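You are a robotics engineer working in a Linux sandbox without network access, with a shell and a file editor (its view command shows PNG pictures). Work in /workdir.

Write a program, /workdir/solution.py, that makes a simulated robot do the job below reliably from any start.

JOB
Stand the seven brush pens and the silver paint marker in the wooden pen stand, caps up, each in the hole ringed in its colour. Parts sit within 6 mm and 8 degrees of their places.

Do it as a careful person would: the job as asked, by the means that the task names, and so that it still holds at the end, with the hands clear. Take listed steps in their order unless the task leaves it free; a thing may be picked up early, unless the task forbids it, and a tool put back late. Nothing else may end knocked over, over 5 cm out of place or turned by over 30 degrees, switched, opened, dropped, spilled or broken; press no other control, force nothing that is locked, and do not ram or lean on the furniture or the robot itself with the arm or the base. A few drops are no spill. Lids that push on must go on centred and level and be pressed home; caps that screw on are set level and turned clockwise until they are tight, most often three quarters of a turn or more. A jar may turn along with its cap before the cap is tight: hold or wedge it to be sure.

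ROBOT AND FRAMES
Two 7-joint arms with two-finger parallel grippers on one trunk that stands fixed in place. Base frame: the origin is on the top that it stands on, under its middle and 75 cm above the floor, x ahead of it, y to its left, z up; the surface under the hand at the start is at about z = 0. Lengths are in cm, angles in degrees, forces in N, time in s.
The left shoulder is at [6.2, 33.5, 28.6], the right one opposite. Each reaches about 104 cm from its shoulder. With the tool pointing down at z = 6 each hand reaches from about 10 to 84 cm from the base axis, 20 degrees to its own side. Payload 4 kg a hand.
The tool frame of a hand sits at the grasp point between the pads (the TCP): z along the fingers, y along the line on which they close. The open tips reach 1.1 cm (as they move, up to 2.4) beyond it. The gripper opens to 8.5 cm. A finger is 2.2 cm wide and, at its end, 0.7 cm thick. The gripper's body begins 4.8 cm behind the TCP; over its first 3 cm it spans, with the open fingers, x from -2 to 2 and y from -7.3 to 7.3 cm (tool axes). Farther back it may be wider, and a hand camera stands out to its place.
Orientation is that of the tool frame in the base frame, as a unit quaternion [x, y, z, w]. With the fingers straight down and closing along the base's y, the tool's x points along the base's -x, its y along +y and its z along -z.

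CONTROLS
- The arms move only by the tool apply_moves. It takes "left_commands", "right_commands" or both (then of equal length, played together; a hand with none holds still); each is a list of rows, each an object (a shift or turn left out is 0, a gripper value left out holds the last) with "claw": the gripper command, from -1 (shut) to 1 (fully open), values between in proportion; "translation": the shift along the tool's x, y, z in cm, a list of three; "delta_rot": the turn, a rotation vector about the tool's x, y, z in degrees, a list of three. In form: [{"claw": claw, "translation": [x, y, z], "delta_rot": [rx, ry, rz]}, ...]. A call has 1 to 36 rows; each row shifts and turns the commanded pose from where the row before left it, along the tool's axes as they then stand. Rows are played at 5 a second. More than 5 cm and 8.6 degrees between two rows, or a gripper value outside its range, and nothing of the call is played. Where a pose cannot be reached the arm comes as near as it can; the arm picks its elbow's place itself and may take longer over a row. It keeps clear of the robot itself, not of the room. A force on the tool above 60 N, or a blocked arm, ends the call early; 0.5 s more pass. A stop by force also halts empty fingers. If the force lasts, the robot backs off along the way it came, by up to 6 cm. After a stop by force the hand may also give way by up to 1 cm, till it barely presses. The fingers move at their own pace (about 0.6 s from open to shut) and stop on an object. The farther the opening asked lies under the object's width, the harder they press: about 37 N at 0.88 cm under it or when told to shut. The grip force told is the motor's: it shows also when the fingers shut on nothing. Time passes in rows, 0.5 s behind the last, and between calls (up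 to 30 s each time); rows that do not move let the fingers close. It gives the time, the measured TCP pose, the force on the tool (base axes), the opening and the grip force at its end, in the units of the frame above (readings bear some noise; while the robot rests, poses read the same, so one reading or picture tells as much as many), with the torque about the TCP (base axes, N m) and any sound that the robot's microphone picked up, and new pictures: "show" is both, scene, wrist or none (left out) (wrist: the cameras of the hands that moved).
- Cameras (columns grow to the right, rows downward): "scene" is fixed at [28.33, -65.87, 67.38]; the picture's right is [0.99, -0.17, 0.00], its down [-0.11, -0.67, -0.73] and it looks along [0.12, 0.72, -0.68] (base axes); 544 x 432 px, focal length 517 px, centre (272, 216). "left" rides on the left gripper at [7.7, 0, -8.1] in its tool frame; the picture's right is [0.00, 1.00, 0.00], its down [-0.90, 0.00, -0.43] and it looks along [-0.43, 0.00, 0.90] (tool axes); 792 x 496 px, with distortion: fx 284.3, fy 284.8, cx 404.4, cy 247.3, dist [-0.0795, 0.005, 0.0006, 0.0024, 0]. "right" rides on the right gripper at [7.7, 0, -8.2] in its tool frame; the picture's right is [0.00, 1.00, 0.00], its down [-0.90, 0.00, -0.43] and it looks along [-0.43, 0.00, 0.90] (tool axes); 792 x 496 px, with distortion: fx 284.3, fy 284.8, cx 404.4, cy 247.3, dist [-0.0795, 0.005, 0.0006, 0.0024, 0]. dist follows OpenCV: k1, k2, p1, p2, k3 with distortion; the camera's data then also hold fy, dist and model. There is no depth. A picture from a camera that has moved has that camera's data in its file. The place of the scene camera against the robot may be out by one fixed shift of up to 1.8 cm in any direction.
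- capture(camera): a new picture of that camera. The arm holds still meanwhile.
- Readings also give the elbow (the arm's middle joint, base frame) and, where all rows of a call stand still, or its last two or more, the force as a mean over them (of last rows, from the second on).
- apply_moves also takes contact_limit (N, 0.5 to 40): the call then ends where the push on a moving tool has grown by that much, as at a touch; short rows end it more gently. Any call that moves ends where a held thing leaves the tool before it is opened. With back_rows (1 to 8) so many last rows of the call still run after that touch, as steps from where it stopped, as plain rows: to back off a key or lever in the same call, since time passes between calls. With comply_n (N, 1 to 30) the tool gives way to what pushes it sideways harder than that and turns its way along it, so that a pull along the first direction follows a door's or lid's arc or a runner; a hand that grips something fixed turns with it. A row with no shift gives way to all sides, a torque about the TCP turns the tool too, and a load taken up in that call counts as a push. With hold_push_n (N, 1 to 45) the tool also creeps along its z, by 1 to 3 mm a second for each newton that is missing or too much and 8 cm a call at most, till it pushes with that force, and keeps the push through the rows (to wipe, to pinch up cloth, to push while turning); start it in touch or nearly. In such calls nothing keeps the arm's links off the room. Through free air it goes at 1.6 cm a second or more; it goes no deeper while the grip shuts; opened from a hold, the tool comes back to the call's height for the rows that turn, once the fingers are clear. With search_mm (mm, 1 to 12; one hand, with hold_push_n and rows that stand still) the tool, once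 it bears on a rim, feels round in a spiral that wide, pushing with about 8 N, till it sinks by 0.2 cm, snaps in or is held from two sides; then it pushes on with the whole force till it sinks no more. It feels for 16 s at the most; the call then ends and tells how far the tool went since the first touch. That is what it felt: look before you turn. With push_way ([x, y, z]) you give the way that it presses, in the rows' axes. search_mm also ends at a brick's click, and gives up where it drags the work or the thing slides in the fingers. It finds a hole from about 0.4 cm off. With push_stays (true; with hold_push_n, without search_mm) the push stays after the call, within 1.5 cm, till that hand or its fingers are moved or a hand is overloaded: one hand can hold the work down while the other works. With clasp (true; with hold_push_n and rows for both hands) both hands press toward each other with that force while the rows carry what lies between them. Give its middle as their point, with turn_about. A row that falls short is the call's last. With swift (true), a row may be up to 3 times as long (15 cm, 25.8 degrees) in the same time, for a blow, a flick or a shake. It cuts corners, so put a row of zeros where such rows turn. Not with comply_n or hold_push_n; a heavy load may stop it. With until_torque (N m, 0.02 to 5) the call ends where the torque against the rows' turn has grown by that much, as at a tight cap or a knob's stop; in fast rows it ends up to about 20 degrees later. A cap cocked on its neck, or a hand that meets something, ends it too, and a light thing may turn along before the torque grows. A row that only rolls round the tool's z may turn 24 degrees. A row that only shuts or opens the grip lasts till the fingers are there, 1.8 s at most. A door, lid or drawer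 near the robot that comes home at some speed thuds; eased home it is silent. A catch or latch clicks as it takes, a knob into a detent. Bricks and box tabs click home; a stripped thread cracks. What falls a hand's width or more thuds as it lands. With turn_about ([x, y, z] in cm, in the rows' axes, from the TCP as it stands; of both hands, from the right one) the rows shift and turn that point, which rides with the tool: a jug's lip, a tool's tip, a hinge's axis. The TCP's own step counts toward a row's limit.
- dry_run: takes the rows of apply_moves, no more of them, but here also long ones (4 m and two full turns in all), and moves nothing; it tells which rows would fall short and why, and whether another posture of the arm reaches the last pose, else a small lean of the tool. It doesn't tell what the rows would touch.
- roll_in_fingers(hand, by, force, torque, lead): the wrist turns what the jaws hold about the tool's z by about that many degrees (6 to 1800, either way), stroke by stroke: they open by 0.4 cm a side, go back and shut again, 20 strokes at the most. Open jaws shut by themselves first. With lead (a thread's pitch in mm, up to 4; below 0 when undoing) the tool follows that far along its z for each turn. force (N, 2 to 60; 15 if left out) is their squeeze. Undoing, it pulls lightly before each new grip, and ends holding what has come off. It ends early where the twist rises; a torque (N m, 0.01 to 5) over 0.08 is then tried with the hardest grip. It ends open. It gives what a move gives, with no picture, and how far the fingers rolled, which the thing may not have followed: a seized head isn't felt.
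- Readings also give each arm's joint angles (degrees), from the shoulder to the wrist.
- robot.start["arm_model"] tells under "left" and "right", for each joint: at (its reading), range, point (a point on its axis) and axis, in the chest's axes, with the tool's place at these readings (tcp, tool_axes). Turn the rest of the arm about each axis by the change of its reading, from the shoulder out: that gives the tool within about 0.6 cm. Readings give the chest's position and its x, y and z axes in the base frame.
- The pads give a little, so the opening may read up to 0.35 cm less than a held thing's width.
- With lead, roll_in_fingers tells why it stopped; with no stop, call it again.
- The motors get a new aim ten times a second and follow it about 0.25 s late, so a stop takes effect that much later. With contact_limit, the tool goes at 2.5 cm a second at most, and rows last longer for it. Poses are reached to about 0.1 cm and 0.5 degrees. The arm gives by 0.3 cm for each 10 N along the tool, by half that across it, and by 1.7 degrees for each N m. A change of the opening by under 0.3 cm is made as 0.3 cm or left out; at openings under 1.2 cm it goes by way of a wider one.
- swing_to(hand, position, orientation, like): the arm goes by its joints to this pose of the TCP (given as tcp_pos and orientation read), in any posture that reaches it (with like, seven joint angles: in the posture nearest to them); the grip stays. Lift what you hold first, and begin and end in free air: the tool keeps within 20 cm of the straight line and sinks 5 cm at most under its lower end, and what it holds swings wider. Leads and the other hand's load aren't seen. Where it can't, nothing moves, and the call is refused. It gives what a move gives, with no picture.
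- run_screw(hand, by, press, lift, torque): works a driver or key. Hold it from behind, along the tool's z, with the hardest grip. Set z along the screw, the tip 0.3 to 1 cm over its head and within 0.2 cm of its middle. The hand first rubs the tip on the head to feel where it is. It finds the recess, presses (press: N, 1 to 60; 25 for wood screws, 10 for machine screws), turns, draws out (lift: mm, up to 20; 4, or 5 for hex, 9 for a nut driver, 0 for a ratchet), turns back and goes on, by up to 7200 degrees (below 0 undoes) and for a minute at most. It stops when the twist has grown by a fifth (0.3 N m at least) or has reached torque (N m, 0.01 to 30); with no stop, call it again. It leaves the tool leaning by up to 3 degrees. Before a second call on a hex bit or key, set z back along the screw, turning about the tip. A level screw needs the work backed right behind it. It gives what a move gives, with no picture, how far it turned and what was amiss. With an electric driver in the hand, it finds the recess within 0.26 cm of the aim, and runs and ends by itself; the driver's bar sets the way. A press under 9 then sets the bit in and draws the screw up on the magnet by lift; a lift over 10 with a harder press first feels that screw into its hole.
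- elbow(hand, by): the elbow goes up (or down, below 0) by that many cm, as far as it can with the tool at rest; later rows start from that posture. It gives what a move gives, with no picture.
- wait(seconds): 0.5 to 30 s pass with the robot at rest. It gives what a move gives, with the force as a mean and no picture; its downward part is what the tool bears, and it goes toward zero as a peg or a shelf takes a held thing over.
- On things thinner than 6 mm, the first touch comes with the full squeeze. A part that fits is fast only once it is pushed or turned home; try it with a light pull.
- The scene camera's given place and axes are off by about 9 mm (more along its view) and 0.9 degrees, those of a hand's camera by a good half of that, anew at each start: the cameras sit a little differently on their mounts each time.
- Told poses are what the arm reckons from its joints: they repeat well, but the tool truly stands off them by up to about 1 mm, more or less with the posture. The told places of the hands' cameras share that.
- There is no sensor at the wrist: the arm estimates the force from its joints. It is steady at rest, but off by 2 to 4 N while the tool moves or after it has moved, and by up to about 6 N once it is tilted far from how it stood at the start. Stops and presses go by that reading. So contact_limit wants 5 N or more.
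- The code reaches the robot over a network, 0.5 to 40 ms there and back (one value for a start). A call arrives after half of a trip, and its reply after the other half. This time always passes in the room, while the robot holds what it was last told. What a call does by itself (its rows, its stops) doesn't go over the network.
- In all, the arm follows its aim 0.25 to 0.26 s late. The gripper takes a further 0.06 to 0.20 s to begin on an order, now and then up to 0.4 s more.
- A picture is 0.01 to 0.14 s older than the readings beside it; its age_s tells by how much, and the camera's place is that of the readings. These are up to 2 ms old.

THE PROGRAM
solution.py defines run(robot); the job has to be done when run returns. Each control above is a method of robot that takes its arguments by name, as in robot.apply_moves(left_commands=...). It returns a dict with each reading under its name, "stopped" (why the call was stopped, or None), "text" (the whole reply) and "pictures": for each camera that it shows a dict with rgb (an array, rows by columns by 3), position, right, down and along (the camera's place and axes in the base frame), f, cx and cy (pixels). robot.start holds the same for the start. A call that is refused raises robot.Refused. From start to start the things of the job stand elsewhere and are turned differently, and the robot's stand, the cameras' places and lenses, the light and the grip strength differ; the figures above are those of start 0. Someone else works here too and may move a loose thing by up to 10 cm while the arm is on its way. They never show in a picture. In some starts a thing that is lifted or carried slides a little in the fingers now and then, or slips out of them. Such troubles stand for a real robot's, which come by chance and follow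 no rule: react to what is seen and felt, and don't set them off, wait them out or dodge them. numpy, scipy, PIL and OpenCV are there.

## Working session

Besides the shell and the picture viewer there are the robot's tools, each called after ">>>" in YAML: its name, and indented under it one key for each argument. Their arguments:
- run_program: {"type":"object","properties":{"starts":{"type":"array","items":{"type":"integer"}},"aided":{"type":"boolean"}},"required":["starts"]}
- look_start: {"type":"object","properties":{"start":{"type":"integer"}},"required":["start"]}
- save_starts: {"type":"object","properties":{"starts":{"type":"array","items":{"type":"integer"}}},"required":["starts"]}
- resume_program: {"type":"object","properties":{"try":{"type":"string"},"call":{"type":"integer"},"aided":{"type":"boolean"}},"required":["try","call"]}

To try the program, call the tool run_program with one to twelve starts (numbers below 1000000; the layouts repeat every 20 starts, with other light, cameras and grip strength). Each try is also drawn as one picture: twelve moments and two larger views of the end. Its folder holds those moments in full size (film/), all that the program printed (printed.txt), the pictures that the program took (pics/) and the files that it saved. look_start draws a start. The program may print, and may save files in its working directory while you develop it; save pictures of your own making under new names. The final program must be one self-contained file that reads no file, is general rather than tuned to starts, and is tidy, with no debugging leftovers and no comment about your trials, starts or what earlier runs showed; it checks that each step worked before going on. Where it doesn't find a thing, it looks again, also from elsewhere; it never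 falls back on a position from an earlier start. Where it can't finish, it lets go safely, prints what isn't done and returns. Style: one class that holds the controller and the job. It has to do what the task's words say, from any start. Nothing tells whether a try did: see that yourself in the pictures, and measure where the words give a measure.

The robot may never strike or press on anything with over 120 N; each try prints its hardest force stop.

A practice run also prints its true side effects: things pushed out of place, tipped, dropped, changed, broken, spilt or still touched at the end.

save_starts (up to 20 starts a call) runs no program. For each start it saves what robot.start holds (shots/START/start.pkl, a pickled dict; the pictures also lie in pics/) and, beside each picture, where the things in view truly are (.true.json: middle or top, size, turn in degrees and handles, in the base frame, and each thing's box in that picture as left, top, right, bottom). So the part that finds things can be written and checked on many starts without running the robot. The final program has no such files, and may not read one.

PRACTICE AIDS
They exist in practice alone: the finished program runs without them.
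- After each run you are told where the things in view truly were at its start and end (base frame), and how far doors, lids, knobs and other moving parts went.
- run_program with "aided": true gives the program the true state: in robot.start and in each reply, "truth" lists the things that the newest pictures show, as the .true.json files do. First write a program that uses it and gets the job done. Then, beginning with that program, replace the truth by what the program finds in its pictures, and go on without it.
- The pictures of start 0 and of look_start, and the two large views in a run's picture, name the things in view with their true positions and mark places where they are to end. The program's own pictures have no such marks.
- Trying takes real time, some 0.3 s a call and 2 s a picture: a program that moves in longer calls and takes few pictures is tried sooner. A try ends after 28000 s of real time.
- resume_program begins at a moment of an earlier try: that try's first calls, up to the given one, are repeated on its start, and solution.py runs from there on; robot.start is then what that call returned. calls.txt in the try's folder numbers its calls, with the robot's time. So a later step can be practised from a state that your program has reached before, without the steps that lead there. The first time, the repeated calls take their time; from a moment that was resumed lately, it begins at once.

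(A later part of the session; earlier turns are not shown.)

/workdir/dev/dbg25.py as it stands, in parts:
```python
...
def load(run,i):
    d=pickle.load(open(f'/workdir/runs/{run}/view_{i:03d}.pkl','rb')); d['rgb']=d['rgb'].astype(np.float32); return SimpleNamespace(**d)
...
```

```bash
cd /workdir; sed -n 330,700p dev/core.py
```

```text
        half = self.state[f"{hand}_width"] / 2
        body = [(1.6, half + 1.5, 2.9), (2.2, half + 3.6, -1.5), (2.2, 7.8, -6.3), (-2, 7.8, -6.3)]
        slit = [(2.0, half - 0.1, 3.3), (-1.1, half - 0.1, 2.4), (-1.5, half - 0.1, -2.6)]
        view.free = np.ones(view.rgb.shape[:2], np.float32)
        for outline, value in ((body, 0), (slit, int(half > 0.3))):
            corners = np.array([(x, side * y, z) for x, y, z in outline for side in (-1, 1)])
            pixels = self.project(view, view.tool[0] + corners @ view.tool[1].T)[0]
            cv2.fillConvexPoly(view.free, cv2.convexHull(pixels.astype(np.int32)), value)
        return view

    def look(self, hand):
        return self.view_of(hand, self.robot.capture(camera=hand)["pictures"][hand])

    def look_at(self, target, distance, leans):
        """A picture of target from above, by the hand in use if it can, else by the other."""
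        hands = sorted(HANDS, key=lambda hand: np.linalg.norm(self.arms[hand].points[0, :2] - target[:2])
                       - 15 * (hand == self.active))
        for yaws, hand in product(((-15, 0, 15), (-90, -65, -40, 40, 65, 90)), hands):
            poses = [self.aimed_pose(target, distance, yaw, lean) for yaw in yaws for lean in leans]
            if len(self.postures(hand, [[pose] for pose in poses], margin=2.0)[0]):
                self.use(hand)
                self.swing_to_any(hand, poses)
                return self.look(hand)
        return None

    def camera(self, view, mount=None):
        """The camera's place and axes, corrected by how it sits on its mount."""
        mount = self.mount[view.hand] if mount is None else mount
        return (view.place + view.axes @ mount[:3],
                view.axes @ Rotation.from_rotvec(mount[3:], degrees=True).as_matrix())

    def project(self, view, points, mount=None):
        """Pixels of points, and whether these lie within the lens's field."""
        place, axes = self.camera(view, mount)
        local = (points - place) @ axes
        x, y = np.moveaxis(local[..., :2] / local[..., 2:].clip(0.1), -1, 0).clip(-2, 2)
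        k1, k2, p1, p2, k3 = view.dist
        r2 = x * x + y * y
        gain = 1 + r2 * (k1 + r2 * (k2 + r2 * k3))
        bent = np.stack([x * gain + 2 * p1 * x * y + p2 * (r2 + 2 * x * x),
                         y * gain + p1 * (r2 + 2 * y * y) + 2 * p2 * x * y], -1)
        return bent * view.focus + view.middle, (r2 < 3.9) & (local[..., 2] > 0.1)

    def sample(self, view, points):
        """Colours at a 2-D array of points, and where these can be seen."""
        pixels, within = self.project(view, points)
        pixels = pixels.astype(np.float32)
        return (cv2.remap(view.rgb, pixels, None, cv2.INTER_LINEAR) * self.gain[view.hand],
                within & (cv2.remap(view.free, pixels, None, cv2.INTER_LINEAR) > 0.99))

    @staticmethod
    def grid(xs, ys, z):
        return np.stack([*np.meshgrid(xs, ys, indexing="ij"), np.full((len(xs), len(ys)), z)], -1)

    # ------------------------------------------------------------------ the stand

    def hole_map(self, view, points):
        """How much each point of a 1 mm grid is a dark spot with light wood all round."""
        colours, seen = self.sample(view, points)
        light = cv2.GaussianBlur(colours.mean(-1) * seen, (0, 0), 2).astype(np.float32)
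        shifts = [np.round(17.5 * self.heading(yaw)[:2]).astype(int) for yaw in range(0, 360, 45)]
        around = np.min([np.roll(light, shift, (0, 1)) for shift in shifts], 0)
        return seen * (around - light) / (around + light + 20)

    def spot_stand(self, view):
        """The row of eight holes as (score, stand); the score is 0 without one."""
        points = self.grid(np.arange(15, 75, 0.1), np.arange(-55, 55, 0.1), STAND_TOP)
        hole = self.hole_map(view, points)
        peaks = np.argwhere((hole == ndimage.maximum_filter(hole, 15)) & (hole > 0.2))
        hole = ndimage.maximum_filter(hole, 5)
        best = (0.0, None)
        for first, last in product(peaks, peaks):
            if last[1] > first[1] and abs(0.1 * np.linalg.norm(last - first) - 7 * HOLE_PITCH) < 2:
                score = np.sort(hole[tuple(np.linspace(first, last, 8).round().astype(int).T)])[:5].mean()
                if score > best[0]:
                    right, left = points[tuple(first)], points[tuple(last)]
                    yaw = np.degrees(np.arctan2(right[0] - left[0], left[1] - right[1]))
                    best = (score, np.append((right + left) / 2, yaw))
        return best

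    def ring_middle(self, view, guess):
        """Fits a circle to the outer edge of the ring near guess; its middle, or None."""
        ways = np.array([self.heading(yaw) for yaw in range(0, 360, 8)])
        radii = np.arange(0.85, 1.8, 0.025)
        middle = guess.copy()
        for reach in (0.35, 0.25, 0.2):
            colours, seen = self.sample(view, middle + ways[:, None] * radii[:, None])
            seen = seen.all(1)
            if seen.sum() < 25:
                return None
            ring, wood = (np.median(colours[seen][:, np.abs(radii - r) < 0.06], (0, 1)) for r in (1.03, 1.65))
            if np.linalg.norm(ring - wood) < 12:
                return None
            share = (colours - wood) @ (ring - wood) / ((ring - wood) @ (ring - wood))
            drop = -ndimage.gaussian_filter1d(share, 2.0, axis=1, order=1)
            drop = drop.clip(0) * (np.abs(radii - RING_RADIUS) < reach)
            weight = (drop - 0.5 * drop.max(1, keepdims=True)).clip(1e-9)
            edge = weight @ radii / weight.sum(1)
            good = seen & (np.abs(drop.sum(1) - 1) < 0.5)
            if good.sum() < 20:
                return None
            fit = least_squares(lambda p: ways[good, :2] @ p[:2] + p[2] - edge[good], [0, 0, RING_RADIUS],
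                                loss="soft_l1", f_scale=0.02)
            middle[:2] += fit.x[:2]
        round_enough = (np.abs(fit.fun) < 0.06).sum() >= 22 and abs(fit.x[2] - RING_RADIUS) < 0.15
        return middle if round_enough else None

    def mark_rings(self, view, search=False):
        """Notes in a view the rings that can be made out and their pixels; with search they may be 1.7 cm off."""
        middles = {}
        for number, guess in enumerate(self.holes()):
            if search:
                steps = np.arange(-35, 36) / 10
                points = self.grid(guess[0] + steps, guess[1] + steps, guess[2])
                hole = self.hole_map(view, points)[18:-18, 18:-18]
                guess = points[18:-18, 18:-18][np.unravel_index(hole.argmax(), hole.shape)]
            middle = self.ring_middle(view, guess)
            if middle is not None:
                middles[number] = middle
        view.rings = list(middles)
        view.pixels = self.project(view, np.reshape(list(middles.values()), (-1, 3)))[0]

    def fit_stand(self):
        """Fits the stand and the cameras' mounts to the rings' pixels; tells the miss in pixels.

        Each view's told pose may be a little out, too."""
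        def misses(guess):
            holes, mounts, errors = self.holes(guess[:4]), guess[4:16].reshape(2, 6), guess[16:].reshape(-1, 6)
            pixels = [self.project(view, holes[view.rings], mounts[HANDS.index(view.hand)] + error)[0] - view.pixels
                      for view, error in zip(self.stand_views, errors)]
            return np.concatenate([[5 * (guess[2] - STAND_TOP)], 0.2 * mounts.ravel(), 2 * errors.ravel(),
                                   np.concatenate(pixels).ravel()])

        guess = np.concatenate([self.stand, *self.mount.values(), np.zeros(6 * len(self.stand_views))])
        fit = least_squares(misses, guess, loss="soft_l1", f_scale=0.5, ftol=1e-4)
        self.stand, self.mount = fit.x[:4], dict(zip(HANDS, fit.x[4:16].reshape(2, 6)))
        return np.median(np.abs(fit.fun[len(guess) - 3:]))

    def aimed_pose(self, target, distance, yaw, lean):
        """The tool pose from which the camera sees target, clear of the fingers, at a distance."""
        axes = self.tool_axes(yaw, lean)
        return target - axes @ (distance * np.array([-0.26, 0, 0.966]) + (7.7, 0, -8.1)), axes

    def calibrate(self, hand):
        """Looks at the stand from several sides to learn its place, its colours and how the camera sits."""
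        self.use(hand)
        side = 1 if hand == "left" else -1
        views = []
        for distance, yaw, lean in ((24, 0, -5), (22, 35, -10), (22, -35, -10), (17, 0, -15), (20, 25, -45),
                                    (26, 15, 0), (20, -15, -25), (18, 20, -5)):
            self.swing_to_any(hand, [
                self.aimed_pose(self.stand[:3], distance, self.stand[3] + side * yaw + more, lean)
                for more in (-10, 0, 10)])
            views.append(self.look(hand))
            self.mark_rings(views[-1], search=True)
            if views[-1].rings:
                self.stand_views.append(views[-1])
                self.fit_stand()
            if len(views) >= 5:
                for view in views:
                    self.mark_rings(view)
                if sum(len(view.rings) for view in views) >= 20 and self.fit_stand() < 0.5:
                    self.balance(hand, views[:4])
                    self.hole_of = self.read_rings(views[:4])
                    return
        raise self.Trouble(f"the {hand} camera can't make out the stand's rings")

    def find_stand(self):
        """Finds the stand in the first pictures or, failing that, from above."""
        sights = [self.spot_stand(self.view_of(hand, self.robot.start["pictures"][hand])) for hand in HANDS]
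        score, self.stand = max(sights, key=lambda sight: sight[0])
        if score < 0.2:
            self.stand = None
        for hand in HANDS:
            self.grip(hand, TRAVEL_WIDTH)
            self.park(hand)
        for x, y in product((45, 35, 55), (0, 20, -20)):
            if self.stand is None:
                view = self.look_at(np.array([x, y, 0]), 38, (0,))
                score, stand = self.spot_stand(view) if view else (0, None)
                self.stand = stand if score >= 0.2 else None
        if self.stand is None:
            raise self.Trouble("the stand isn't to be seen")

    @staticmethod
    def shade(colours):
        """Splits colours into their hue (the channels' shares) and the logarithm of their brightness."""
        colours = np.asarray(colours, np.float32) + 6
        total = colours.sum(-1, keepdims=True)
        return colours / total, np.log(total[..., 0])

    def likeness(self, colours, model, hue_spread=0.09):
        (hue, light), (model_hue, model_light) = self.shade(colours), self.shade(model)
        return np.exp(-0.5 * (((hue - model_hue) ** 2).sum(-1) / hue_spread ** 2 + (light - model_light) ** 2))

    def balance(self, hand, views):
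        """Sets a camera's colour gains by the wood between the holes."""
        holes = self.holes()
        wood = (holes[1:, None] + holes[:-1, None]) / 2 + np.outer(np.linspace(-1, 1, 9), self.heading(self.stand[3]))
        seen = np.concatenate([colours[seen] for colours, seen in (self.sample(view, wood) for view in views)])
        self.gain[hand] *= WOOD / np.median(seen, 0)

    def read_rings(self, views):
        """Which hole is ringed in which colour."""
        circle = 1.05 * np.array([self.heading(yaw) for yaw in range(0, 360, 15)])
        colours, seen = (np.concatenate(part, 1) for part in
                         zip(*(self.sample(view, self.holes()[:, None] + circle) for view in views)))
        rings = np.array([np.median(ring[visible], 0) for ring, visible in zip(colours, seen)])
        fit = np.array([self.likeness(rings, cap, 0.2) for cap in CAPS.values()])
        return dict(zip(CAPS, linear_sum_assignment(-fit)[1]))

    # ------------------------------------------------------------------ the pens

    @staticmethod
    def pen_length(colour):
        return 13.4 if colour == "silver" else 14.0

    @staticmethod
    def pen_ways(pens):
        """Directions from tail to cap; a pen is (x, y, z of its middle, yaw, pitch)."""
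        yaw, pitch = np.radians(pens[..., 3]), np.radians(pens[..., 4])
        return np.stack([np.cos(yaw) * np.cos(pitch), np.sin(yaw) * np.cos(pitch), np.sin(pitch)], -1)

    def pen_points(self, colour, pens, stations):
        """Points on the axes of pens, at distances from their tails."""
        along = np.asarray(stations)[:, None] - self.pen_length(colour) / 2
        return pens[..., None, :3] + along * self.pen_ways(pens)[..., None, :]

    def pen_scores(self, view, colour, pens, leniency=0.2):
        """How well, from 0 to 1, each of some poses of a pen fits a picture.

        A lying marker that lacks its finer marks keeps the share leniency of its score."""
        silver, length = colour == "silver", self.pen_length(colour)
        stations = np.arange(-0.875, length + 1, 0.25)
        cap_from = 8.2 if silver else 9.3
        cap = (stations > cap_from) & (stations < length)
        upright = pens[0, 4] > 75
        barrel = (stations > 4 * upright) & (stations < cap_from) & (silver | (np.abs(stations - 2.4) > 0.7))
        beyond = (stations < 0) | (stations > length)
        ways = self.pen_ways(pens)
        across = np.cross(ways, self.camera(view)[0] - pens[:, :3])
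        across /= np.linalg.norm(across, axis=1, keepdims=True)
        widths = np.where(stations > cap_from, 0.64, 0.56)[:, None] * (-1.35, -0.7, 0, 0.7, 1.35)
        points = (self.pen_points(colour, pens, stations)[:, :, None] + widths[..., None] * across[:, None, None]
                  + 0.35 * np.cross(across, ways)[:, None, None])
        colours, seen = self.sample(view, points.reshape(len(pens), -1, 3))
        colours, seen = colours.reshape(points.shape), seen.reshape(points.shape[:3])[..., 1:4].all(-1)
        models = np.where((silver | (stations > cap_from))[:, None], CAPS[colour], BARREL)
        match = self.likeness(colours[:, :, 1:4], models[:, None], 0.05 if silver and not upright else 0.09).mean(-1)
        inside, logs = np.log(colours[:, :, 1:4].mean(2) + 10), np.log(colours + 10)
        edges = 1.05 - np.exp(-6 * ((logs[:, :, ::4] - inside[:, :, None]) ** 2).sum(-1))
        outline, marks = np.sqrt(edges.prod(-1)), 1
        if silver and not upright:
            gloss, marks = self.marker_marks(stations, logs)
            outline = 0.25 + 0.3 * outline + 0.45 * gloss
        merit = np.where(seen, match * outline, 0.12)
        score = np.sqrt(merit[:, cap].mean(1) * merit[:, barrel].mean(1)) * (1 - 0.25 * merit[:, beyond].mean(1))
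        return score * (leniency + (1 - leniency) * marks)

    @staticmethod
    def marker_marks(stations, logs):
        """Tells the marker from paper, and its cap from its tail, in strips of logarithmic colours.

        Gives the gloss at each station, and the chance that an even barrel ends in faint dark green rings."""
        def mean(values, start, end):
            return values[:, (stations > start) & (stations < end)].mean(1)

        steps = np.abs(np.diff(logs[..., 1], axis=2))
        gloss = np.tanh(np.minimum(steps[..., :2].sum(-1), steps[..., 2:].sum(-1)) / 0.15)
        inner = logs[:, :, 1:4].mean(2)
        light, green = inner.mean(-1), inner @ (-0.5, 1, -0.5)
        rings, unlike_barrel = mean(green, 8.4, 10.2), inner - mean(inner, 1, 8)[:, None]
        # Each cue is a measure, the span over which it comes to count, and its weight.
        cues = ((rings - mean(green, 10.4, 13.2), (0, 0.028), 5),
                (rings - np.maximum(mean(green, 7.1, 8.2), mean(green, 10.4, 11.5)), (0, 0.012), 3.5),
                (mean(light, 7.1, 8.2) - mean(light, 8.4, 10.2), (0, 0.2), 4),
                (mean(gloss, 1, 13.2), (0.6, 0.85), 4.5),
                (mean(np.ptp(unlike_barrel, axis=-1), 8.4, 10.2), (0.1, 0.25), -3.5),
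                (mean(np.abs(unlike_barrel.mean(-1)), 1, 8), (0.05, 0.16), -6.5))
        return gloss, expit(sum(np.interp(value, span, (0, weight)) for value, span, weight in cues) - 13.5)

    def fit_pen(self, views, colour, pen, spread):
        """Refines a pen's pose within about spread; the pose and its score."""
        spread = np.array(spread, float)
        for _ in range(9):
            pens = pen + spread * self.random.normal(size=(110, 5))
            pens[0] = pen
            scores = np.mean([self.pen_scores(view, colour, pens) for view in views], 0)
            best = pens[np.argsort(-scores)[:12]]
            pen, spread = best.mean(0), 0.35 * spread + 0.65 * best.std(0)
        return pen, np.mean([self.pen_scores(view, colour, pen[None]) for view in views])

    def spot_pen(self, view, colour, middle, reach):
        """Searches the desk, as far as reach (x, y) from middle, for a lying pen; its pose and score."""
        xs, ys = (np.arange(at - span, at + span, 0.2) for at, span in zip(middle, reach))
        points = self.grid(xs, ys, 2 * PEN_RADIUS - 0.3)
        colours, seen = self.sample(view, points)
        match = (self.likeness(colours, CAPS[colour]) * seen).astype(np.float32)
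        if colour == "silver":
            match *= 10 * np.log((colours[..., 1] + 10) / (colours[..., 0] + 10)).clip(-0.1, 0.2) + 1
        blobs = cv2.GaussianBlur(match, (0, 0), 2.5) - cv2.GaussianBlur(match, (0, 0), 7)
        peaks = np.argwhere((blobs == ndimage.maximum_filter(blobs, 9)) & (blobs > 0.04))
        peaks = peaks[np.argsort(-blobs[tuple(peaks.T)])[:40 if colour == "silver" else 12]]

        def best_through(point, yaws, backs):
            pens = np.array([(*(point - back * self.heading(yaw))[:2], PEN_RADIUS, yaw, 0)
                             for yaw in yaws for back in backs])
            scores = self.pen_scores(view, colour, pens, leniency=0.65)
            return SimpleNamespace(point=point, pen=pens[scores.argmax()], score=scores.max())

        backs = (2.2, 3.0) if colour == "silver" else (3.5, 5.5)
        rough = [best_through(points[tuple(peak)], range(0, 360, 4), backs) for peak in peaks]
        finer = [best_through(seed.point, seed.pen[3] + np.arange(-13, 14, 2), np.arange(1, 7, 0.3))
                 for seed in sorted(rough, key=lambda seed: -seed.score)[:10] if seed.score > 0.05]
        sights = [self.fit_pen([view], colour, seed.pen, (0.35, 0.35, 0, 2, 0))
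                  for seed in sorted(finer, key=lambda seed: -seed.score)[:4]]
        return max(sights, key=lambda sight: sight[1], default=(None, 0))

    def landmarks(self, colour, strip):
        """A held pen's landmarks along a strip of its picture: (distance from the tail, weight, response).

        A response comes near 1 where the landmark shows clearly."""
        def rise(values, order=1):
            return ndimage.gaussian_filter1d(values, 4, order=order)

        def mean(values, length, ahead=0.0):
            return np.roll(ndimage.uniform_filter1d(values, int(length / STRIP_STEP) | 1), -int(ahead / STRIP_STEP))

        body, core, logs = strip[:, 10:-10], strip[:, 13:-13], np.log(strip + 12)
        pale = np.percentile(body.min(-1), 25, axis=1)
        if colour == "silver":
            sides = np.stack([logs[:, :3].mean(1), logs[:, -3:].mean(1)])
            contrast = np.linalg.norm(logs[:, 10:-10] - sides[:, :, None], axis=-1).min(0).mean(1)
            apart = np.tanh((contrast / 0.25) ** 2)
            begins = mean(apart * self.likeness(core.mean(1), CAPS[colour], 0.15), 0.3, 0.2) * (1 - mean(apart, 0.2, -0.22))
            lines = rise(np.log(core.mean((1, 2)) + 20), 2) / 0.008
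            return ([(-0.18, 1, np.abs(rise(np.sqrt(core[..., 2].mean(1) + 10))) * begins / 0.08),
                     (13.56, 1, rise(mean(pale, 0.2)) / 4)]
                    + [(8.57 + 0.335 * ring, 0.33, lines) for ring in range(6)])
        vivid, tint = np.ptp(body, axis=-1).mean(1), np.ptp(logs[:, 10:-10].mean(1), axis=-1)
        red = np.median(core[..., 0], 1) + 10
        return [(-0.02, 1, -rise(np.sqrt(red)) * np.exp(-mean(red, 0.8, 0.6) / 30) / 0.15),
                (2.5, 1, (mean(tint, 1.2) - mean(tint, 2.0)) / 0.1),
                (9.54, 1, rise(np.sqrt(vivid + 10)) / 0.2), (14.44, 1, rise(pale) / 7)]

    def gauge(self, view, colour, hold):
        """How a pen sits in the fingers: its tail and direction in the tool frame, and how sure that is.

        The camera sees the pen edge-on, so its distance and tilt follow from how its landmarks are spaced."""
        place, axes = view.tool
        tail, way = hold
        eye = axes.T @ (self.camera(view)[0] - place) - tail
        normal = np.cross(way, (0, 1, 0))
        normal *= np.sign(normal @ eye)
        along = np.arange(-4, 19, STRIP_STEP)
        points = tail + along[:, None, None] * way + np.outer(np.linspace(-0.88, 0.88, 33), (0, 1, 0))
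        landmarks = self.landmarks(colour, self.sample(view, place + points @ axes.T)[0])
        grasp = -tail @ way
        best, spread = np.zeros(3), np.array([2.0, 0.8, 14.0])
        for count in (61, 21):
            steps = np.linspace(-1, 1, count)
            slide, depth, tilt = (part.ravel() for part in np.meshgrid(*(best + np.outer(steps, spread)).T))
            evidence = 0
            for station, weight, response in landmarks:
                lever = station + slide - grasp
                forward = grasp + lever * np.cos(np.radians(tilt)) - eye @ way
                nearer = depth + lever * np.sin(np.radians(tilt))
                apparent = eye @ way + forward / (1 - nearer / (eye @ normal))
                top = max(response[np.abs(along - station) < 2].max(), 1)
                evidence = evidence + weight * np.interp(apparent, along, (response / top).clip(0, 1))
            doubt = np.log1p(np.stack([slide / 0.3, depth / 0.07, tilt]) ** 2).sum(0)
```

```bash
cd /workdir; sed -n 700,1100p dev/core.py; cat dev/t4.py; cat dev/t5.py
```

```text
            doubt = np.log1p(np.stack([slide / 0.3, depth / 0.07, tilt]) ** 2).sum(0)
            index = np.argmax(10 * evidence - doubt)
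            best, spread = np.array([slide[index], depth[index], tilt[index]]), spread / 12
        slide, depth, tilt = best
        turned = way * np.cos(np.radians(tilt)) + normal * np.sin(np.radians(tilt))
        return (tail + grasp * way + depth * normal + (slide - grasp) * turned, turned), evidence[index] / 4

    def survey(self, target, colours):
        """Looks down at target for lying pens; (pose, score) by colour."""
        view = self.look_at(target, 34, (10,))
        return {colour: self.spot_pen(view, colour, target[:2], (26, 46)) if view else (None, 0)
                for colour in colours}

    def desk_point(self, ahead, left):
        """A point on the desk, as seen from the stand's middle."""
        return self.stand[:3] * (1, 1, 0) + ahead * self.heading(self.stand[3]) + left * self.heading(self.stand[3] + 90)

    def find_pens(self):
        """Notes where the pens lie before the stand."""
        surveys = [self.survey(self.desk_point(-13, left), CAPS) for left in (-16, 16)]
        for colour in CAPS:
            pen, score = max((survey[colour] for survey in surveys), key=lambda sight: sight[1])
            if score > 0.55:
                self.pens[colour] = pen
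            else:
                self.doubtful.add(colour)

    def measure_pen(self, colour, guess, least):
        """Measures a pen near guess from two sides, as it may be propped up on something; None if it is gone."""
        views = [self.look_at(guess[:3] + side * self.heading(guess[3] + 90), 29, (10,)) for side in (-5, 5)]
        if not all(views):
            return None
        sights = [self.spot_pen(view, colour, guess[:2], (20, 20)) for view in views]
        view, (pen, score) = max(zip(views, sights), key=lambda sight: sight[1][1])
        if score < 0.3:
            return None
        ends = self.pen_points(colour, pen, (0, self.pen_length(colour)))
        rays = self.camera(view)[0] - ends
        rises = np.array(list(product(np.arange(0, 7, 0.3), repeat=2)))
        ends = ends + rises[..., None] * rays / rays[:, 2:]
        x, y, z = (ends[:, 1] - ends[:, 0]).T
        pens = np.column_stack([ends.mean(1), np.degrees([np.arctan2(y, x), np.arctan2(z, np.hypot(x, y))]).T])
        best = pens[np.argmax(sum(self.pen_scores(view, colour, pens) for view in views))]
        flat, flat_score = self.fit_pen(views, colour, pen, (0.3, 0.3, 0, 2, 0))
        propped, propped_score = self.fit_pen(views, colour, best, (0.3, 0.3, 0.3, 2, 2))
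        if max(flat_score, propped_score) < least:
            return None
        return propped if propped_score > flat_score + 0.05 and propped[2] > PEN_RADIUS + 0.3 else flat

    def find_again(self, colour):
        """Looks for a pen where it was last, then all over the desk; faint sightings are tried last."""
        guess = self.pens.pop(colour, None)
        pen = None if guess is None else self.measure_pen(colour, guess, 0.55)
        sights = []
        for ahead, left in SEARCH_POINTS:
            if pen is None:
                sights.append(self.survey(self.desk_point(ahead, left), [colour])[colour])
                pen = self.measure_pen(colour, sights[-1][0], 0.55) if sights[-1][1] > 0.5 else None
        for guess, score in sorted(sights, key=lambda sight: -sight[1])[:3]:
            if pen is None and score > 0.3:
                pen = self.measure_pen(colour, guess, 0.4)
        if pen is None:
            raise self.Trouble(f"the {colour} pen isn't to be seen")
        self.pens[colour] = pen
        self.refound.add(colour)
        self.doubtful.discard(colour)
        self.barred.discard(colour)

    def stands(self, view, colour):
        """Whether a picture shows a pen standing, cap up, at the bottom of its hole."""
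        seated = np.array([*self.holes()[self.hole_of[colour], :2], 0.6 + self.pen_length(colour) / 2,
                           self.stand[3] + 90, 90])
        pen, score = self.fit_pen([view], colour, seated, (0, 0.25, 0 if colour == "silver" else 0.5, 0, 2.5))
        return score > 0.28 and np.linalg.norm(pen[:3] - seated[:3]) < 1.5 and abs(pen[4] - 90) < 10

    def inspect(self, colours):
        """Looks at the stand, from more sides if need be, and notes which of these pens stand in it."""
        missing = set(colours)
        for shift, lean in ((0, -30), (4, -20), (-4, -40)):
            if missing:
                left = shift + np.mean([HOLE_PLACES[self.hole_of[colour]] for colour in missing])
                view = self.look_at(self.desk_point(0, left) + 8 * UP, 27, (lean,))
                missing = {colour for colour in missing if not (view and self.stands(view, colour))}
        self.doubtful |= missing
        self.standing = (self.standing | set(colours)) - missing

    # ------------------------------------------------------------------ planning

    @staticmethod
    def hold_for(lean, grasp, facing):
        """Tail and direction, in the tool frame, of a lying pen that is taken grasp cm from its tail.

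        The camera is on the tail's side if facing is 1, and on the cap's if it is -1."""
        cos, sin = np.cos(np.radians(lean)), np.sin(np.radians(lean))
        way = facing * np.array([-cos, 0, -sin])
        return (2.38 * cos + 1.1 * abs(sin) + 0.12 - PEN_RADIUS) * np.array([-sin, 0, cos]) - grasp * way, way

    def pose_for(self, hold, tail, yaw, pitch):
        """The tool pose that gives a held pen's tail this place and the pen this direction."""
        x, _, z = hold[1]
        lean = np.degrees(np.arctan(z / x))
        axes = self.tool_axes(yaw, lean - pitch) if x < 0 else self.tool_axes(yaw + 180, lean + pitch)
        return tail - axes @ hold[0], axes

    def lying_stroke(self, colour, pen, hold):
        """The tool's poses above and at a lying pen."""
        tail = self.pen_points(colour, pen, [0])[0]
        return [self.pose_for(hold, tail + rise * UP, pen[3], pen[4]) for rise in (LIFT, 0)]

    def entry_strokes(self, colour, hold):
        """For some headings, the tool's poses before, above and at the bottom of a pen's hole."""
        hole = self.holes()[self.hole_of[colour]]
        return [[self.pose_for(hold, hole + rise * UP - back * self.heading(yaw), yaw, 90)
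                 for back, rise in ((4, HOVER + 1), (0, HOVER), (0, 0.5 - STAND_TOP))]
                for yaw in self.stand[3] + ENTRY_YAWS]

    def gap(self, colour, pen, stations):
        """How near the other lying pens' axes come to some points on a pen's axis."""
        others = [self.pen_points(other, pose, np.arange(0, 14, 0.25))
                  for other, pose in self.pens.items() if other != colour]
        points = self.pen_points(colour, pen, stations)
        return min((np.linalg.norm(other[:, None] - points, axis=-1).min() for other in others), default=9)

    def crowding(self, colour, pen, grasp):
        """A cost for neighbours that are in the fingers' way."""
        return 150 * max(0, 2.6 - self.gap(colour, pen, grasp + np.linspace(-2.3, 0.7, 7)))

    def plan(self, colour, pen, leans, grasps, facings, targets):
        """The best way to take a pen that lets the hand go on by one of the strokes targets(hold), or None."""
        plans = []
        for hand, lean, grasp, facing in product(HANDS, leans, grasps, facings):
            hold = self.hold_for(lean, grasp, facing)
            picks, _, strain = self.postures(hand, [self.lying_stroke(colour, pen, hold)], None, 0.5, False)
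            if len(picks):
                ends, _, end_strain = self.postures(hand, targets(hold), None, 0.3, False)
                if len(ends):
                    cost = strain + (end_strain + self.effort(picks[:, None, 0], ends[:, 0])).min(1)
                    cost += 0.5 * self.effort(self.joints(hand), picks[:, 0]) + 15 * (hand != self.active)
                    cost += 4 * abs(lean - leans[0]) + 20 * abs(grasp - grasps[0]) + 100 * (facing < 0)
                    cost += self.crowding(colour, pen, grasp)
                    plans.append(SimpleNamespace(cost=cost.min(), hand=hand, hold=hold,
                                                 posture=picks[cost.argmin(), 0]))
        return min(plans, key=lambda plan: plan.cost, default=None)

    def plan_standing(self, colour, pen):
        return self.plan(colour, pen, (25, 20, 30, 15), (8.2, 7.4, 6.6), (1,),
                         lambda hold: self.entry_strokes(colour, hold))

    def urgency(self, colour):
        """Pens near the stand go first, before standing ones bar the way; of two close ones, the freer."""
        pen = self.pens[colour]
        nearness = np.linalg.norm(self.holes()[:, :2] - self.pen_points(colour, pen, [13])[0, :2], axis=1).min()
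        return nearness + 0.1 * self.crowding(colour, pen, 8.2)

    # ------------------------------------------------------------------ handling

    def holding(self, hand):
        return 0.8 < self.state[f"{hand}_width"] < 1.5

    def pick(self, colour, plan):
        """Takes a lying pen; neighbours under the fingers are first nudged aside."""
        hand = plan.hand
        self.use(hand)
        self.swing(hand, plan.posture)
        self.doubtful.add(colour)
        for _ in range(4):
            expected = self.pens[colour]
            pen, score = self.fit_pen([self.look(hand)], colour, expected, (0.4, 0.4, 0, 2.5, 0))
            shifts = np.diff(self.pen_points(colour, np.array([pen, expected]), (2, 12)), axis=0)
            if score < (0.35 if colour in self.refound else 0.55) or np.linalg.norm(shifts, axis=-1).max() > 0.8:
                raise self.Trouble(f"the {colour} pen isn't where it was")
            self.pens[colour] = pen
            above, (place, axes) = self.lying_stroke(colour, pen, plan.hold)
            self.grip(hand, PICK_WIDTH)
            if not self.move(hand, place + 1.8 * UP, axes, step=0.5, contact_limit=10):
                self.move(hand, place, axes, step=0.25, contact_limit=7)
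            short = self.pose(hand)[0][2] - place[2]
            if short < 0.25:
                self.grip(hand, 0)
                if self.holding(hand):
                    self.load = SimpleNamespace(colour=colour, hold=plan.hold, spot=pen)
                    self.move(hand, *above)
                    return self.check_held(hand)
                self.grip(hand, TRAVEL_WIDTH)
            elif short < 1.6:
                self.grip(hand, 3.8)
            self.move(hand, *above)
        raise self.Trouble(f"the fingers don't get hold of the {colour} pen")

    def check_held(self, hand):
        if not self.holding(hand):
            raise self.Trouble(f"the {self.load.colour} pen slipped out of the fingers")

    def carry(self, hand, strokes, costs=0):
        """Takes the held pen to the beginning of the handiest of some strokes; tells which."""
        joints, which, strain = self.postures(hand, strokes, None, 0.3, False)
        if not len(joints):
            raise self.Trouble(f"the {hand} arm can't bring the {self.load.colour} pen there")
        best = np.argmin(strain + self.effort(self.joints(hand), joints[:, 0]) + np.resize(costs, len(strokes))[which])
        tail, way = self.load.hold
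        self.swing(hand, joints[best, 0], np.array([(*(tail + along * way), 0.9) for along in np.arange(0.6, 14, 1.6)]))
        self.check_held(hand)
        return which[best]

    def insert(self, hand):
        """Lowers the held pen to the bottom of its hole and lets go of it there."""
        load = self.load
        hole = self.holes()[self.hole_of[load.colour]]
        yaw = self.stand[3] + ENTRY_YAWS[self.carry(hand, self.entry_strokes(load.colour, load.hold),
                                                    0.3 * np.abs(ENTRY_YAWS))]

        def go(tail, **options):
            stopped = self.move(hand, *self.pose_for(load.hold, tail, yaw, 90), **options)
            self.check_held(hand)
            return stopped

        def depth():
            place, axes = self.pose(hand)
            return STAND_TOP - (place + axes @ load.hold[0])[2]

        go(hole + HOVER * UP, step=1.0)
        for ahead, left in PECKS:
            hold, sureness = self.gauge(self.look(hand), load.colour, load.hold)
            if sureness > 0.4:
                load.hold = hold
            aim = hole + ahead * self.heading(yaw) + left * self.heading(yaw + 90)
            go(aim + 0.7 * UP, step=0.4, contact_limit=10)
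            go(aim - STAND_TOP * UP, step=0.2, contact_limit=7)
            if 0.6 < depth() < 3.0:
                self.state.update(self.robot.apply_moves(
                    **{f"{hand}_commands": [{}] * 5}, hold_push_n=6, search_mm=3,
                    push_way=(self.pose(hand)[1].T @ -UP).tolist()))
                self.check_held(hand)
            if depth() > 1.3:
                self.let_go(hand, 3.5 * (UP - self.heading(yaw)))
                self.barred.add(load.colour)
                return
            self.move(hand, self.pose(hand)[0] + (HOVER + depth()) * UP, step=1.0)
            self.check_held(hand)
        raise self.Trouble(f"the {load.colour} pen doesn't go into its hole")

    def let_go(self, hand, retreat):
        self.grip(hand, TRAVEL_WIDTH)
        self.load = None
        self.move(hand, self.pose(hand)[0] + retreat, step=1.5)

    def lay_down(self, hand, spots):
        """Lays the held pen on the desk, at the handiest of some spots."""
        load = self.load
        strokes = [self.lying_stroke(load.colour, spot, load.hold) for spot in spots]
        which = self.carry(hand, strokes)
        self.move(hand, *strokes[which][1], step=0.3, contact_limit=7)
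        self.pens[load.colour] = spots[which]
        self.let_go(hand, LIFT * UP)

    def spots_for(self, colour):
        """Places that other pens were taken from, and that are still free."""
        return [spot for spot in self.free_spots if self.gap(colour, spot, np.arange(0, 14.5, 0.5)) > 2.8]

    def bring_round(self, colour):
        """Moves a pen that can't be taken the right way where it lies to a place where it can."""
        spots = [spot for spot in self.spots_for(colour) if self.plan_standing(colour, spot)]
        plan = spots and self.plan(colour, self.pens[colour], (0, -20, 20, -40, 40), (7, 5.5, 8.4, 3, 11), (1, -1),
                                   lambda hold: [self.lying_stroke(colour, spot, hold) for spot in spots])
        if not plan:
            raise self.Trouble(f"the {colour} pen is out of reach")
        self.pick(colour, plan)
        self.lay_down(plan.hand, spots)
        self.doubtful.discard(colour)

    def recover(self):
        """After trouble: lays down what is held, or looks whether what was lost has landed in its hole."""
        hand, load = self.active, self.load
        if load and self.holding(hand):
            spot = np.array([*load.spot[:2], PEN_RADIUS, load.spot[3], 0])
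            if self.attempt(self.lay_down, hand, self.spots_for(load.colour) + [spot]):
                return
            if self.holding(hand):
                self.move(hand, self.pose(hand)[0] * (1, 1, 0), step=0.5, contact_limit=7)
                self.let_go(hand, LIFT * UP)
        self.load = None
        self.grip(hand, TRAVEL_WIDTH)
        if load:
            self.pens.pop(load.colour, None)
            self.barred.add(load.colour)
        self.inspect(self.barred - self.standing)

    # ------------------------------------------------------------------ the job

    def attempt(self, step, *arguments):
        """Makes a step and tells whether it worked."""
        try:
            step(*arguments)
        except (self.Trouble, self.robot.Refused) as trouble:
            print(f"Trouble: {trouble}.")
            return False
        return True

    def prepare(self):
        self.find_stand()
        for hand in HANDS:
            self.calibrate(hand)
        self.find_pens()

    def stand_pen(self, colour):
        if colour in self.doubtful:
            self.find_again(colour)
        plan = self.plan_standing(colour, self.pens[colour])
        if not plan:
            self.bring_round(colour)
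            plan = self.plan_standing(colour, self.pens[colour])
        self.pick(colour, plan)
        self.insert(plan.hand)
        spot = self.pens.pop(colour)
        if spot[2] == PEN_RADIUS:
            self.free_spots.append(spot)
        self.inspect([colour])
        if colour not in self.standing:
            raise self.Trouble(f"the {colour} pen doesn't stand in its hole")

    def stand_pens(self):
        """Stands the pens one by one, coming back to those that gave trouble, and checks them all at the end."""
        failures = dict.fromkeys(CAPS, 0)
        while True:
            if len(self.standing) == len(CAPS):
                self.inspect(CAPS)
            open_ones = [colour for colour in CAPS if colour not in self.standing and failures[colour] < TRIES]
            if not open_ones:
                return
            colour = min(open_ones, key=lambda colour: 6 * failures[colour] ** 2
                         + (self.urgency(colour) if colour in self.pens else 0))
            if not self.attempt(self.stand_pen, colour):
                failures[colour] += 1
                self.attempt(self.recover)

    def withdraw(self):
        """Takes the hand in use well clear, with its camera on the stand."""
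        self.swing_to_any(self.active, [self.aimed_pose(self.stand[:3], 42, self.stand[3] + yaw, lean)
                                        for yaw in (-20, 0, 20) for lean in (-25, -15)])

    def run(self):
        if self.attempt(self.prepare):
            self.attempt(self.stand_pens)
            self.attempt(self.withdraw)
        missing = ", ".join(colour for colour in CAPS if colour not in self.standing)
        print(f"Not done, not in the stand: {missing}." if missing else "All eight pens stand in their holes.")


def run(robot):
    PenStandJob(robot).run()


import pickle
def tname(c): return 'paint marker' if c=='silver' else c+' brush pen'
def cname(c): return 'paint marker cap' if c=='silver' else c+' pen cap'
class Dev(PenStandJob):
    n=0; now={}; KEEP=True
    def log(self,*a): print('%6.1f'%self.state['time'],*a)
    def look(self,hand):
        import sys
        tag=sys._getframe(1).f_code.co_name
        if tag=='look_at':
            f=sys._getframe(2)
            while f.f_code.co_name.startswith('<'): f=f.f_back
            tag=f.f_code.co_name
        rep=self.robot.capture(camera=hand)
        v=self.view_of(hand,rep['pictures'][hand])
        tr={t['name']:t for t in rep.get('truth',[])}; self.now=tr
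        d=dict(vars(v)); d['rgb']=d['rgb'].astype(np.uint8); d.pop('free'); d['joints']=self.joints(hand); d['width']=self.state[hand+'_width']
        d.update(truth=tr,tag=tag,mount=self.mount[hand],stand=self.stand,info=dict(c=getattr(self,'c',None),hold=self.load and self.load.hold,pens=dict(self.pens),standing=set(self.standing),gain=self.gain[hand].copy()))
        pickle.dump(d,open(f'view_{self.n:03d}.pkl','wb')); self.n+=1
        return v
    def tr(self,c):
        t=self.now.get(tname(c)); return t and (t['centre'],t['yaw']+90,t['tilt'])
    def move(self,hand,place,axes=None,**kw):
        r=PenStandJob.move(self,hand,place,axes,**kw)
        if r: self.log('    stop short by',self.pose(hand)[0]-place,'F',self.state[hand+'_contact_force'],'w',self.state[hand+'_width'],self.state['stopped'][:60])
        return r
    def stand_pen(self,c):
        self.c=c; self.log('PEN',c); return PenStandJob.stand_pen(self,c)
    def pick(self,c,p):
        self.log('  pick',p.hand,'lean %.0f grasp %.1f cost %.0f'%(np.degrees(np.arctan2(-p.hold[1][2],-p.hold[1][0])),-p.hold[0]@p.hold[1],p.cost),self.pens[c]); return PenStandJob.pick(self,c,p)
    def fit_pen(self,views,c,pen,spread):
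        import sys
        r=PenStandJob.fit_pen(self,views,c,pen,spread); tag=sys._getframe(1).f_code.co_name
        if tag in('pick','stands','measure_pen'):
            t=self.tr(c); ctr=self.pen_points(c,r[0],[6.3 if c=='silver' else 6.5])[0]
            self.log('   ',tag,'v',self.n-1,c,'score %.2f'%r[1],'moved',r[0]-pen,'err',t and ctr-t[0],'truth',t)
        return r
    def gauge(self,view,c,hold):
        r=PenStandJob.gauge(self,view,c,hold); P,R=view.tool; t=self.tr(c)
        self.log('    gauge v',self.n-1,'q %.2f'%r[1],'tail shift',R@(r[0][0]-hold[0]),'tilt %.1f'%np.degrees(np.arcsin(np.cross(hold[1],r[0][1])[1])),'err',t and P+R@(r[0][0]+(6.3 if c=='silver' else 6.5)*r[0][1])-t[0],t and t[2])
        return r
    def let_go(self,hand,retreat):
        P,R=self.pose(hand); self.log('    let go, tail at',P+R@self.load.hold[0]); return PenStandJob.let_go(self,hand,retreat)
    def find_pens(self):
        self.log('stand',self.stand,self.mount,self.gain); PenStandJob.find_pens(self); self.log('doubtful',self.doubtful)
    def find_again(self,c):
        self.log('  find again',c); return PenStandJob.find_again(self,c)
    def bring_round(self,c):
        self.log('  bring round',c); return PenStandJob.bring_round(self,c)
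def run(robot):
    np.set_printoptions(suppress=True,linewidth=250,precision=2)
    import sys,io
    out=open('log.txt','w',buffering=1); keep=sys.stdout; sys.stdout=out
    try: Dev(robot).run()
    finally:
        sys.stdout=keep; out.close(); L=open('log.txt').read().splitlines()
        print('\n'.join([l for l in L if l.startswith(('Trouble','Giving','Not','All'))]+[L[-2][:6]]))

# practice harness: lets pens go on purpose to exercise the recovery
Base=Dev
class Dev(Base):
    count=0; mode=None; seen=set()
    def stand_pen(self,c):
        if c not in self.seen:
            self.seen.add(c); self.count+=1
            if self.count==1: self.rng=np.random.default_rng(int(abs(self.robot.start['left_tcp_pos'][0])*100))
            self.mode=MODES.get(self.count) or (c=='silver' and MODES.get('silver')) or None
        return Base.stand_pen(self,c)
    def drop(self,hand):
        self.log('DROP',self.mode,'at',self.pose(hand)[0]); self.mode=None
        self.grip(hand,2.2); self.robot.wait(seconds=1.0); self.grip(hand,0)
    def swing(self,hand,goal,load=None):
        if load is not None and self.mode in('lift','mid','late'):
            if self.mode!='lift':
                chain=np.array([self.joints(hand)]+self.route(hand,goal,load)); f=(self.rng.uniform(.25,.6) if self.mode=='mid' else self.rng.uniform(.8,1))*(len(chain)-1)
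                Base.swing(self,hand,np.array([np.interp(f,range(len(chain)),chain[:,k]) for k in range(7)]),load)
            self.drop(hand); raise self.Trouble('let go on purpose')
        return Base.swing(self,hand,goal,load)
    def gauge(self,view,c,hold):
        r=Base.gauge(self,view,c,hold)
        if self.mode=='hover': self.drop(view.hand)
        return r
    def insert(self,hand):
        if self.mode=='paper':
            self.mode=None; c=self.load.colour
            self.lay_down(hand,[np.array([*self.desk_point(-24.5,l)[:2],PEN_RADIUS,y,0]) for l in (39,-38.5) for y in range(-60,61,20)]); self.pens.pop(c)
            raise self.Trouble('laid on paper on purpose')
        return Base.insert(self,hand)
```

```bash
cd /workdir/dev; cat fake.py; echo ------; cat plan20.py; echo ------; cat off.py; echo -----; cat summ.py; ls ../runs | tail -15; ls ../shots
```

```text
import pickle,numpy as np,sys,time
from scipy.spatial.transform import Rotation
class Fake:
    class Refused(Exception): pass
    def __init__(s,st): s.start=pickle.load(open(f'/workdir/shots/{st}/start.pkl','rb'))
    def swing_to(s,hand,position,orientation,like):
        return {hand+'_tcp_pos':position,hand+'_orientation':orientation,hand+'_joint angles':like,'stopped':None}
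    def capture(s,camera): return s.start
------
from off import *
from core import *
import json,time
def truth(st):
    T={}
    for f in glob.glob(f'/workdir/shots/{st}/pics/*.true.json'):
        d=json.load(open(f)); d=d if isinstance(d,list) else d.get('things',d)
        for t in d: T[t['name']]=t
    return T
class J(PenStandJob):
    def grip(s,h,w): return w
    def route(s,h,g,load=None):
        t=time.process_time(); r=PenStandJob.route(s,h,g,load); t=time.process_time()-t
        if t>3 or not r: print('   slow route',h,load is not None,round(t),len(r))
        return r
for st in map(int,sys.argv[1:]):
    j=J(fake.Fake(st)); j.find_stand(); print({h:j.rest[h].round() for h in HANDS}) if st==0 else 0; j.hole_of={c:i for i,c in enumerate(ORDER)}; T=truth(st)
    for c in ORDER:
        t=T[tname(c)]; y=t['yaw']+90; j.pens[c]=np.array([*(np.array(t['centre'])+0.45*j.heading(y))[:2],PEN_RADIUS,y,0])
    out=[]; t0=time.time()
    while j.pens:
        c=min(j.pens,key=j.urgency); p=j.plan_standing(c,j.pens[c])
        if p:
            j.use(p.hand); j.swing(p.hand,p.posture); j.state[p.hand+'_width']=1.1
            j.load=SimpleNamespace(colour=c,hold=p.hold); k=j.carry(p.hand,j.entry_strokes(c,p.hold),0.3*np.abs(ENTRY_YAWS))
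            g=-p.hold[0]@p.hold[1]
            out.append(f"{c[:3]}:{p.hand[0]} {np.degrees(np.arctan2(-p.hold[1][2],-p.hold[1][0])):.0f} {g:.1f} y{ENTRY_YAWS[k]} c{p.cost:.0f} g{j.gap(c,j.pens[c],g+np.linspace(-2.3,.7,7)):.1f}")
        else: out.append(c[:3]+':NONE')
        j.pens.pop(c); j.barred.add(c)
    print(st,j.stand[:2].round(),round(time.time()-t0),' | '.join(out),flush=True)
------
import sys,pickle,glob,numpy as np,cv2
sys.path[:0]=['/workdir/dev']
from types import SimpleNamespace
import fake
np.set_printoptions(suppress=True,linewidth=200,precision=2)
def views(run):
    out=[]
    for f in sorted(glob.glob(f'/workdir/runs/{run}/view_*.pkl')):
        d=pickle.load(open(f,'rb')); d['rgb']=d['rgb'].astype(np.float32); out.append(SimpleNamespace(**d))
    return out
def save(f,rgb): cv2.imwrite('/workdir/pics/'+f,np.ascontiguousarray(np.clip(rgb,0,255).astype(np.uint8)[...,::-1]))
def tile(ims,cols):
    ims=list(ims)
    while len(ims)%cols: ims.append(np.zeros_like(ims[0]))
    return np.vstack([np.hstack(ims[i:i+cols]) for i in range(0,len(ims),cols)])
ORDER=['pink','navy','yellow','lime','orange','red','silver','sky blue']
def tname(c): return 'paint marker' if c=='silver' else c+' brush pen'
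def cname(c): return 'paint marker cap' if c=='silver' else c+' pen cap'
def prep(j,v):
    """sets the job's state to the view's, and rebuilds the view's mask"""
    from scipy.spatial.transform import Rotation
    j.state[v.hand+'_width']=v.width; j.state[v.hand+'_tcp_pos']=v.tool[0]; j.state[v.hand+'_orientation']=Rotation.from_matrix(v.tool[1]).as_quat()
    j.state[v.hand+'_joint angles']=v.joints
    w=j.view_of(v.hand,dict(rgb=v.rgb if not hasattr(v,'raw') else v.raw,position=v.place,right=v.axes[:,0],down=v.axes[:,1],along=v.axes[:,2],f=v.focus[0],fy=v.focus[1],cx=v.middle[0],cy=v.middle[1],dist=v.dist))
    for k in ('truth','tag','info','width','joints'): setattr(w,k,getattr(v,k))
    return w
def true_pen(v,c):
    t=v.truth.get(tname(c))
    if not t: return None
    y=np.radians(t['yaw']+90); a=np.radians(t['tilt']); d=np.array([np.cos(y),np.sin(y),0])
    k=v.truth.get(cname(c))
    if t['tilt']<85:
        d=np.array([0,0,1.]) if not k else np.subtract(k['centre'],t['centre']); d=d/np.linalg.norm(d)
    return np.array(t['centre'])-(6.3 if c=='silver' else 6.5)*d,d
RUNS=['010_start0']+[f'011_start{i}' for i in (1,2,5,6,7,8)]
def setup(j,V):
    """mount, stand and gain from a run's calibration views"""
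    for h in ('left','right'):
        us=[u for u in V if u.hand==h]; j.mount[h]=us[-1].mount; j.stand=us[-1].stand; j.gain[h]=np.ones(3,np.float32)
        H=j.holes(); P=((H[1:]+H[:-1])/2)[:,None]+np.linspace(-1.2,1.2,9)[:,None]*j.heading(j.stand[3])
        j.gain[h]=np.float32((168,127,78)/np.median([j.sample(prep(j,u),P)[0] for u in us[:4]],(0,1,2)))
def adopt(j,u):
    j.mount[u.hand]=u.mount; j.stand=u.stand; j.gain[u.hand]=u.info['gain']; j.hole_of={c:i for i,c in enumerate(ORDER)}
    return prep(j,u)
-----
import sys,re,glob,numpy as np
num=lambda s:np.array(re.findall(r'-?\d+\.?\d*',s),float)
P=[];G=[];S=[]
for f in sorted(sum((glob.glob(f'/workdir/runs/{a}/log.txt') for a in sys.argv[1:]),[])):
    L=open(f).read().splitlines(); print('==',f.split('/')[-2],L[-1][:60]); cur=''
    for l in L:
        show=False
        if 'PEN' in l: cur=l.split('PEN')[1]; n=0
        m=re.search(r'pick v \d+ .* score (\S+) moved \[(.*?)\] err \[(.*?)\]',l)
        if m:
            e=num(m[3]); P.append([float(m[1]),*e]); show=float(m[1])<0.65 or np.abs(e).max()>0.3 or np.abs(num(m[2])[:2]).max()>0.5
        m=re.search(r'gauge v \d+ q (\S+) tail shift \[(.*?)\] tilt (\S+) err \[(.*?)\]',l)
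        if m:
            e=num(m[4]); G.append([float(m[1]),*e]); n+=1; show=float(m[1])<0.8 or np.abs(e[:2]).max()>0.25 or np.abs(num(m[2])).max()>0.4 or n>1
        m=re.search(r'stands v \d+ .* score (\S+)',l)
        if m: S.append(float(m[1])); show=S[-1]<0.36
        m=re.search(r'stop short by \[(.*?)\]',l)
        if m:
            z=num(m[1])[2]; show=not(0.3<z<0.85 or 2.3<z<3.4) or num(l.split('] w')[1])[0]>1.3 or 'force' not in l
        m=re.search(r'let go, tail at \[(.*?)\]',l)
        if m: show=num(m[1])[2]>0.95
        if show or any(k in l for k in ('Trouble','again','round','measure_pen','Giving')) or ('doubtful' in l and 'set()' not in l): print(cur,'|',re.sub(r' +',' ',l)[:175])
print('pick',np.mean(P,0).round(2),np.std(P,0).round(2),'gauge',np.mean(G,0).round(2),np.std(G,0).round(2),'stands',np.percentile(S,[0,5,50]))
017_start420
017_start421
018_start1284
018_start250008
018_start31906
018_start412350
018_start44063
018_start5581
018_start670205
018_start73120
018_start7771
018_start8147
018_start908342
018_start99129
x003
0
1
10
11
12
13
14
15
16
17
18
19
2
3
4
5
6
7
8
9
```

```bash
cd /workdir; cat runs/018_*7771*/log.txt | head -30; ls runs/018_*7771*/; cat runs/018_*7771*/calls.txt | head -30
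```

```text
Trouble: no clear posture for the right arm.
Not done, not in the stand: pink, navy, yellow, lime, orange, red, silver, sky blue.
calls.txt
film
film.png
log.txt
pics
printed.txt
solution.py
view_000.pkl
view_001.pkl
view_002.pkl
view_003.pkl
view_004.pkl
view_005.pkl
view_006.pkl
view_007.pkl
view_008.pkl
1 1.4 s apply_moves
2 4.9 s swing_to
3 6.5 s apply_moves
4 9.7 s swing_to
5 12.7 s swing_to
6 12.7 s capture
7 14.7 s swing_to
8 14.8 s capture
9 17.6 s swing_to
10 17.6 s capture
11 19.5 s swing_to
12 19.5 s capture
13 24.7 s swing_to
14 24.7 s capture
15 28.7 s swing_to
16 32.7 s swing_to
17 32.7 s capture
18 34.7 s swing_to
19 34.7 s capture
20 37.7 s swing_to
21 37.7 s capture
22 39.5 s swing_to
23 39.5 s capture
```

```bash
cd /workdir/dev; cat > dbg40.py <<'E'
from off import *
import os
for run in sorted(glob.glob('/workdir/runs/01[2-8]_*')):
    fs=sorted(glob.glob(run+'/view_*.pkl')); C=[]
    for f in fs[::max(1,len(fs)//8)]+fs[-1:]:
        t=pickle.load(open(f,'rb'))['truth']
        k=[n for n in t if 'stand' in n]
        if k: C.append([*t[k[0]]['centre'],t[k[0]]['yaw']])
    if C: print(os.path.basename(run),k,C[0],np.ptp(C,axis=0))
print(t.keys()); print(t[k[0]])
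E
python3 dbg40.py
```

```text
dict_keys(['sky blue brush pen', 'paint marker', 'red brush pen', 'orange brush pen', 'lime brush pen', 'yellow brush pen', 'navy brush pen', 'pink brush pen', 'orange pen cap', 'lime pen cap', 'red pen cap', 'yellow pen cap', 'navy pen cap', 'paint marker cap', 'pink pen cap', 'sky blue pen cap'])Traceback (most recent call last):
  File "/workdir/dev/dbg40.py", line 10, in <module>
    print(t.keys()); print(t[k[0]])
                             ~^^^
IndexError: list index out of range
```

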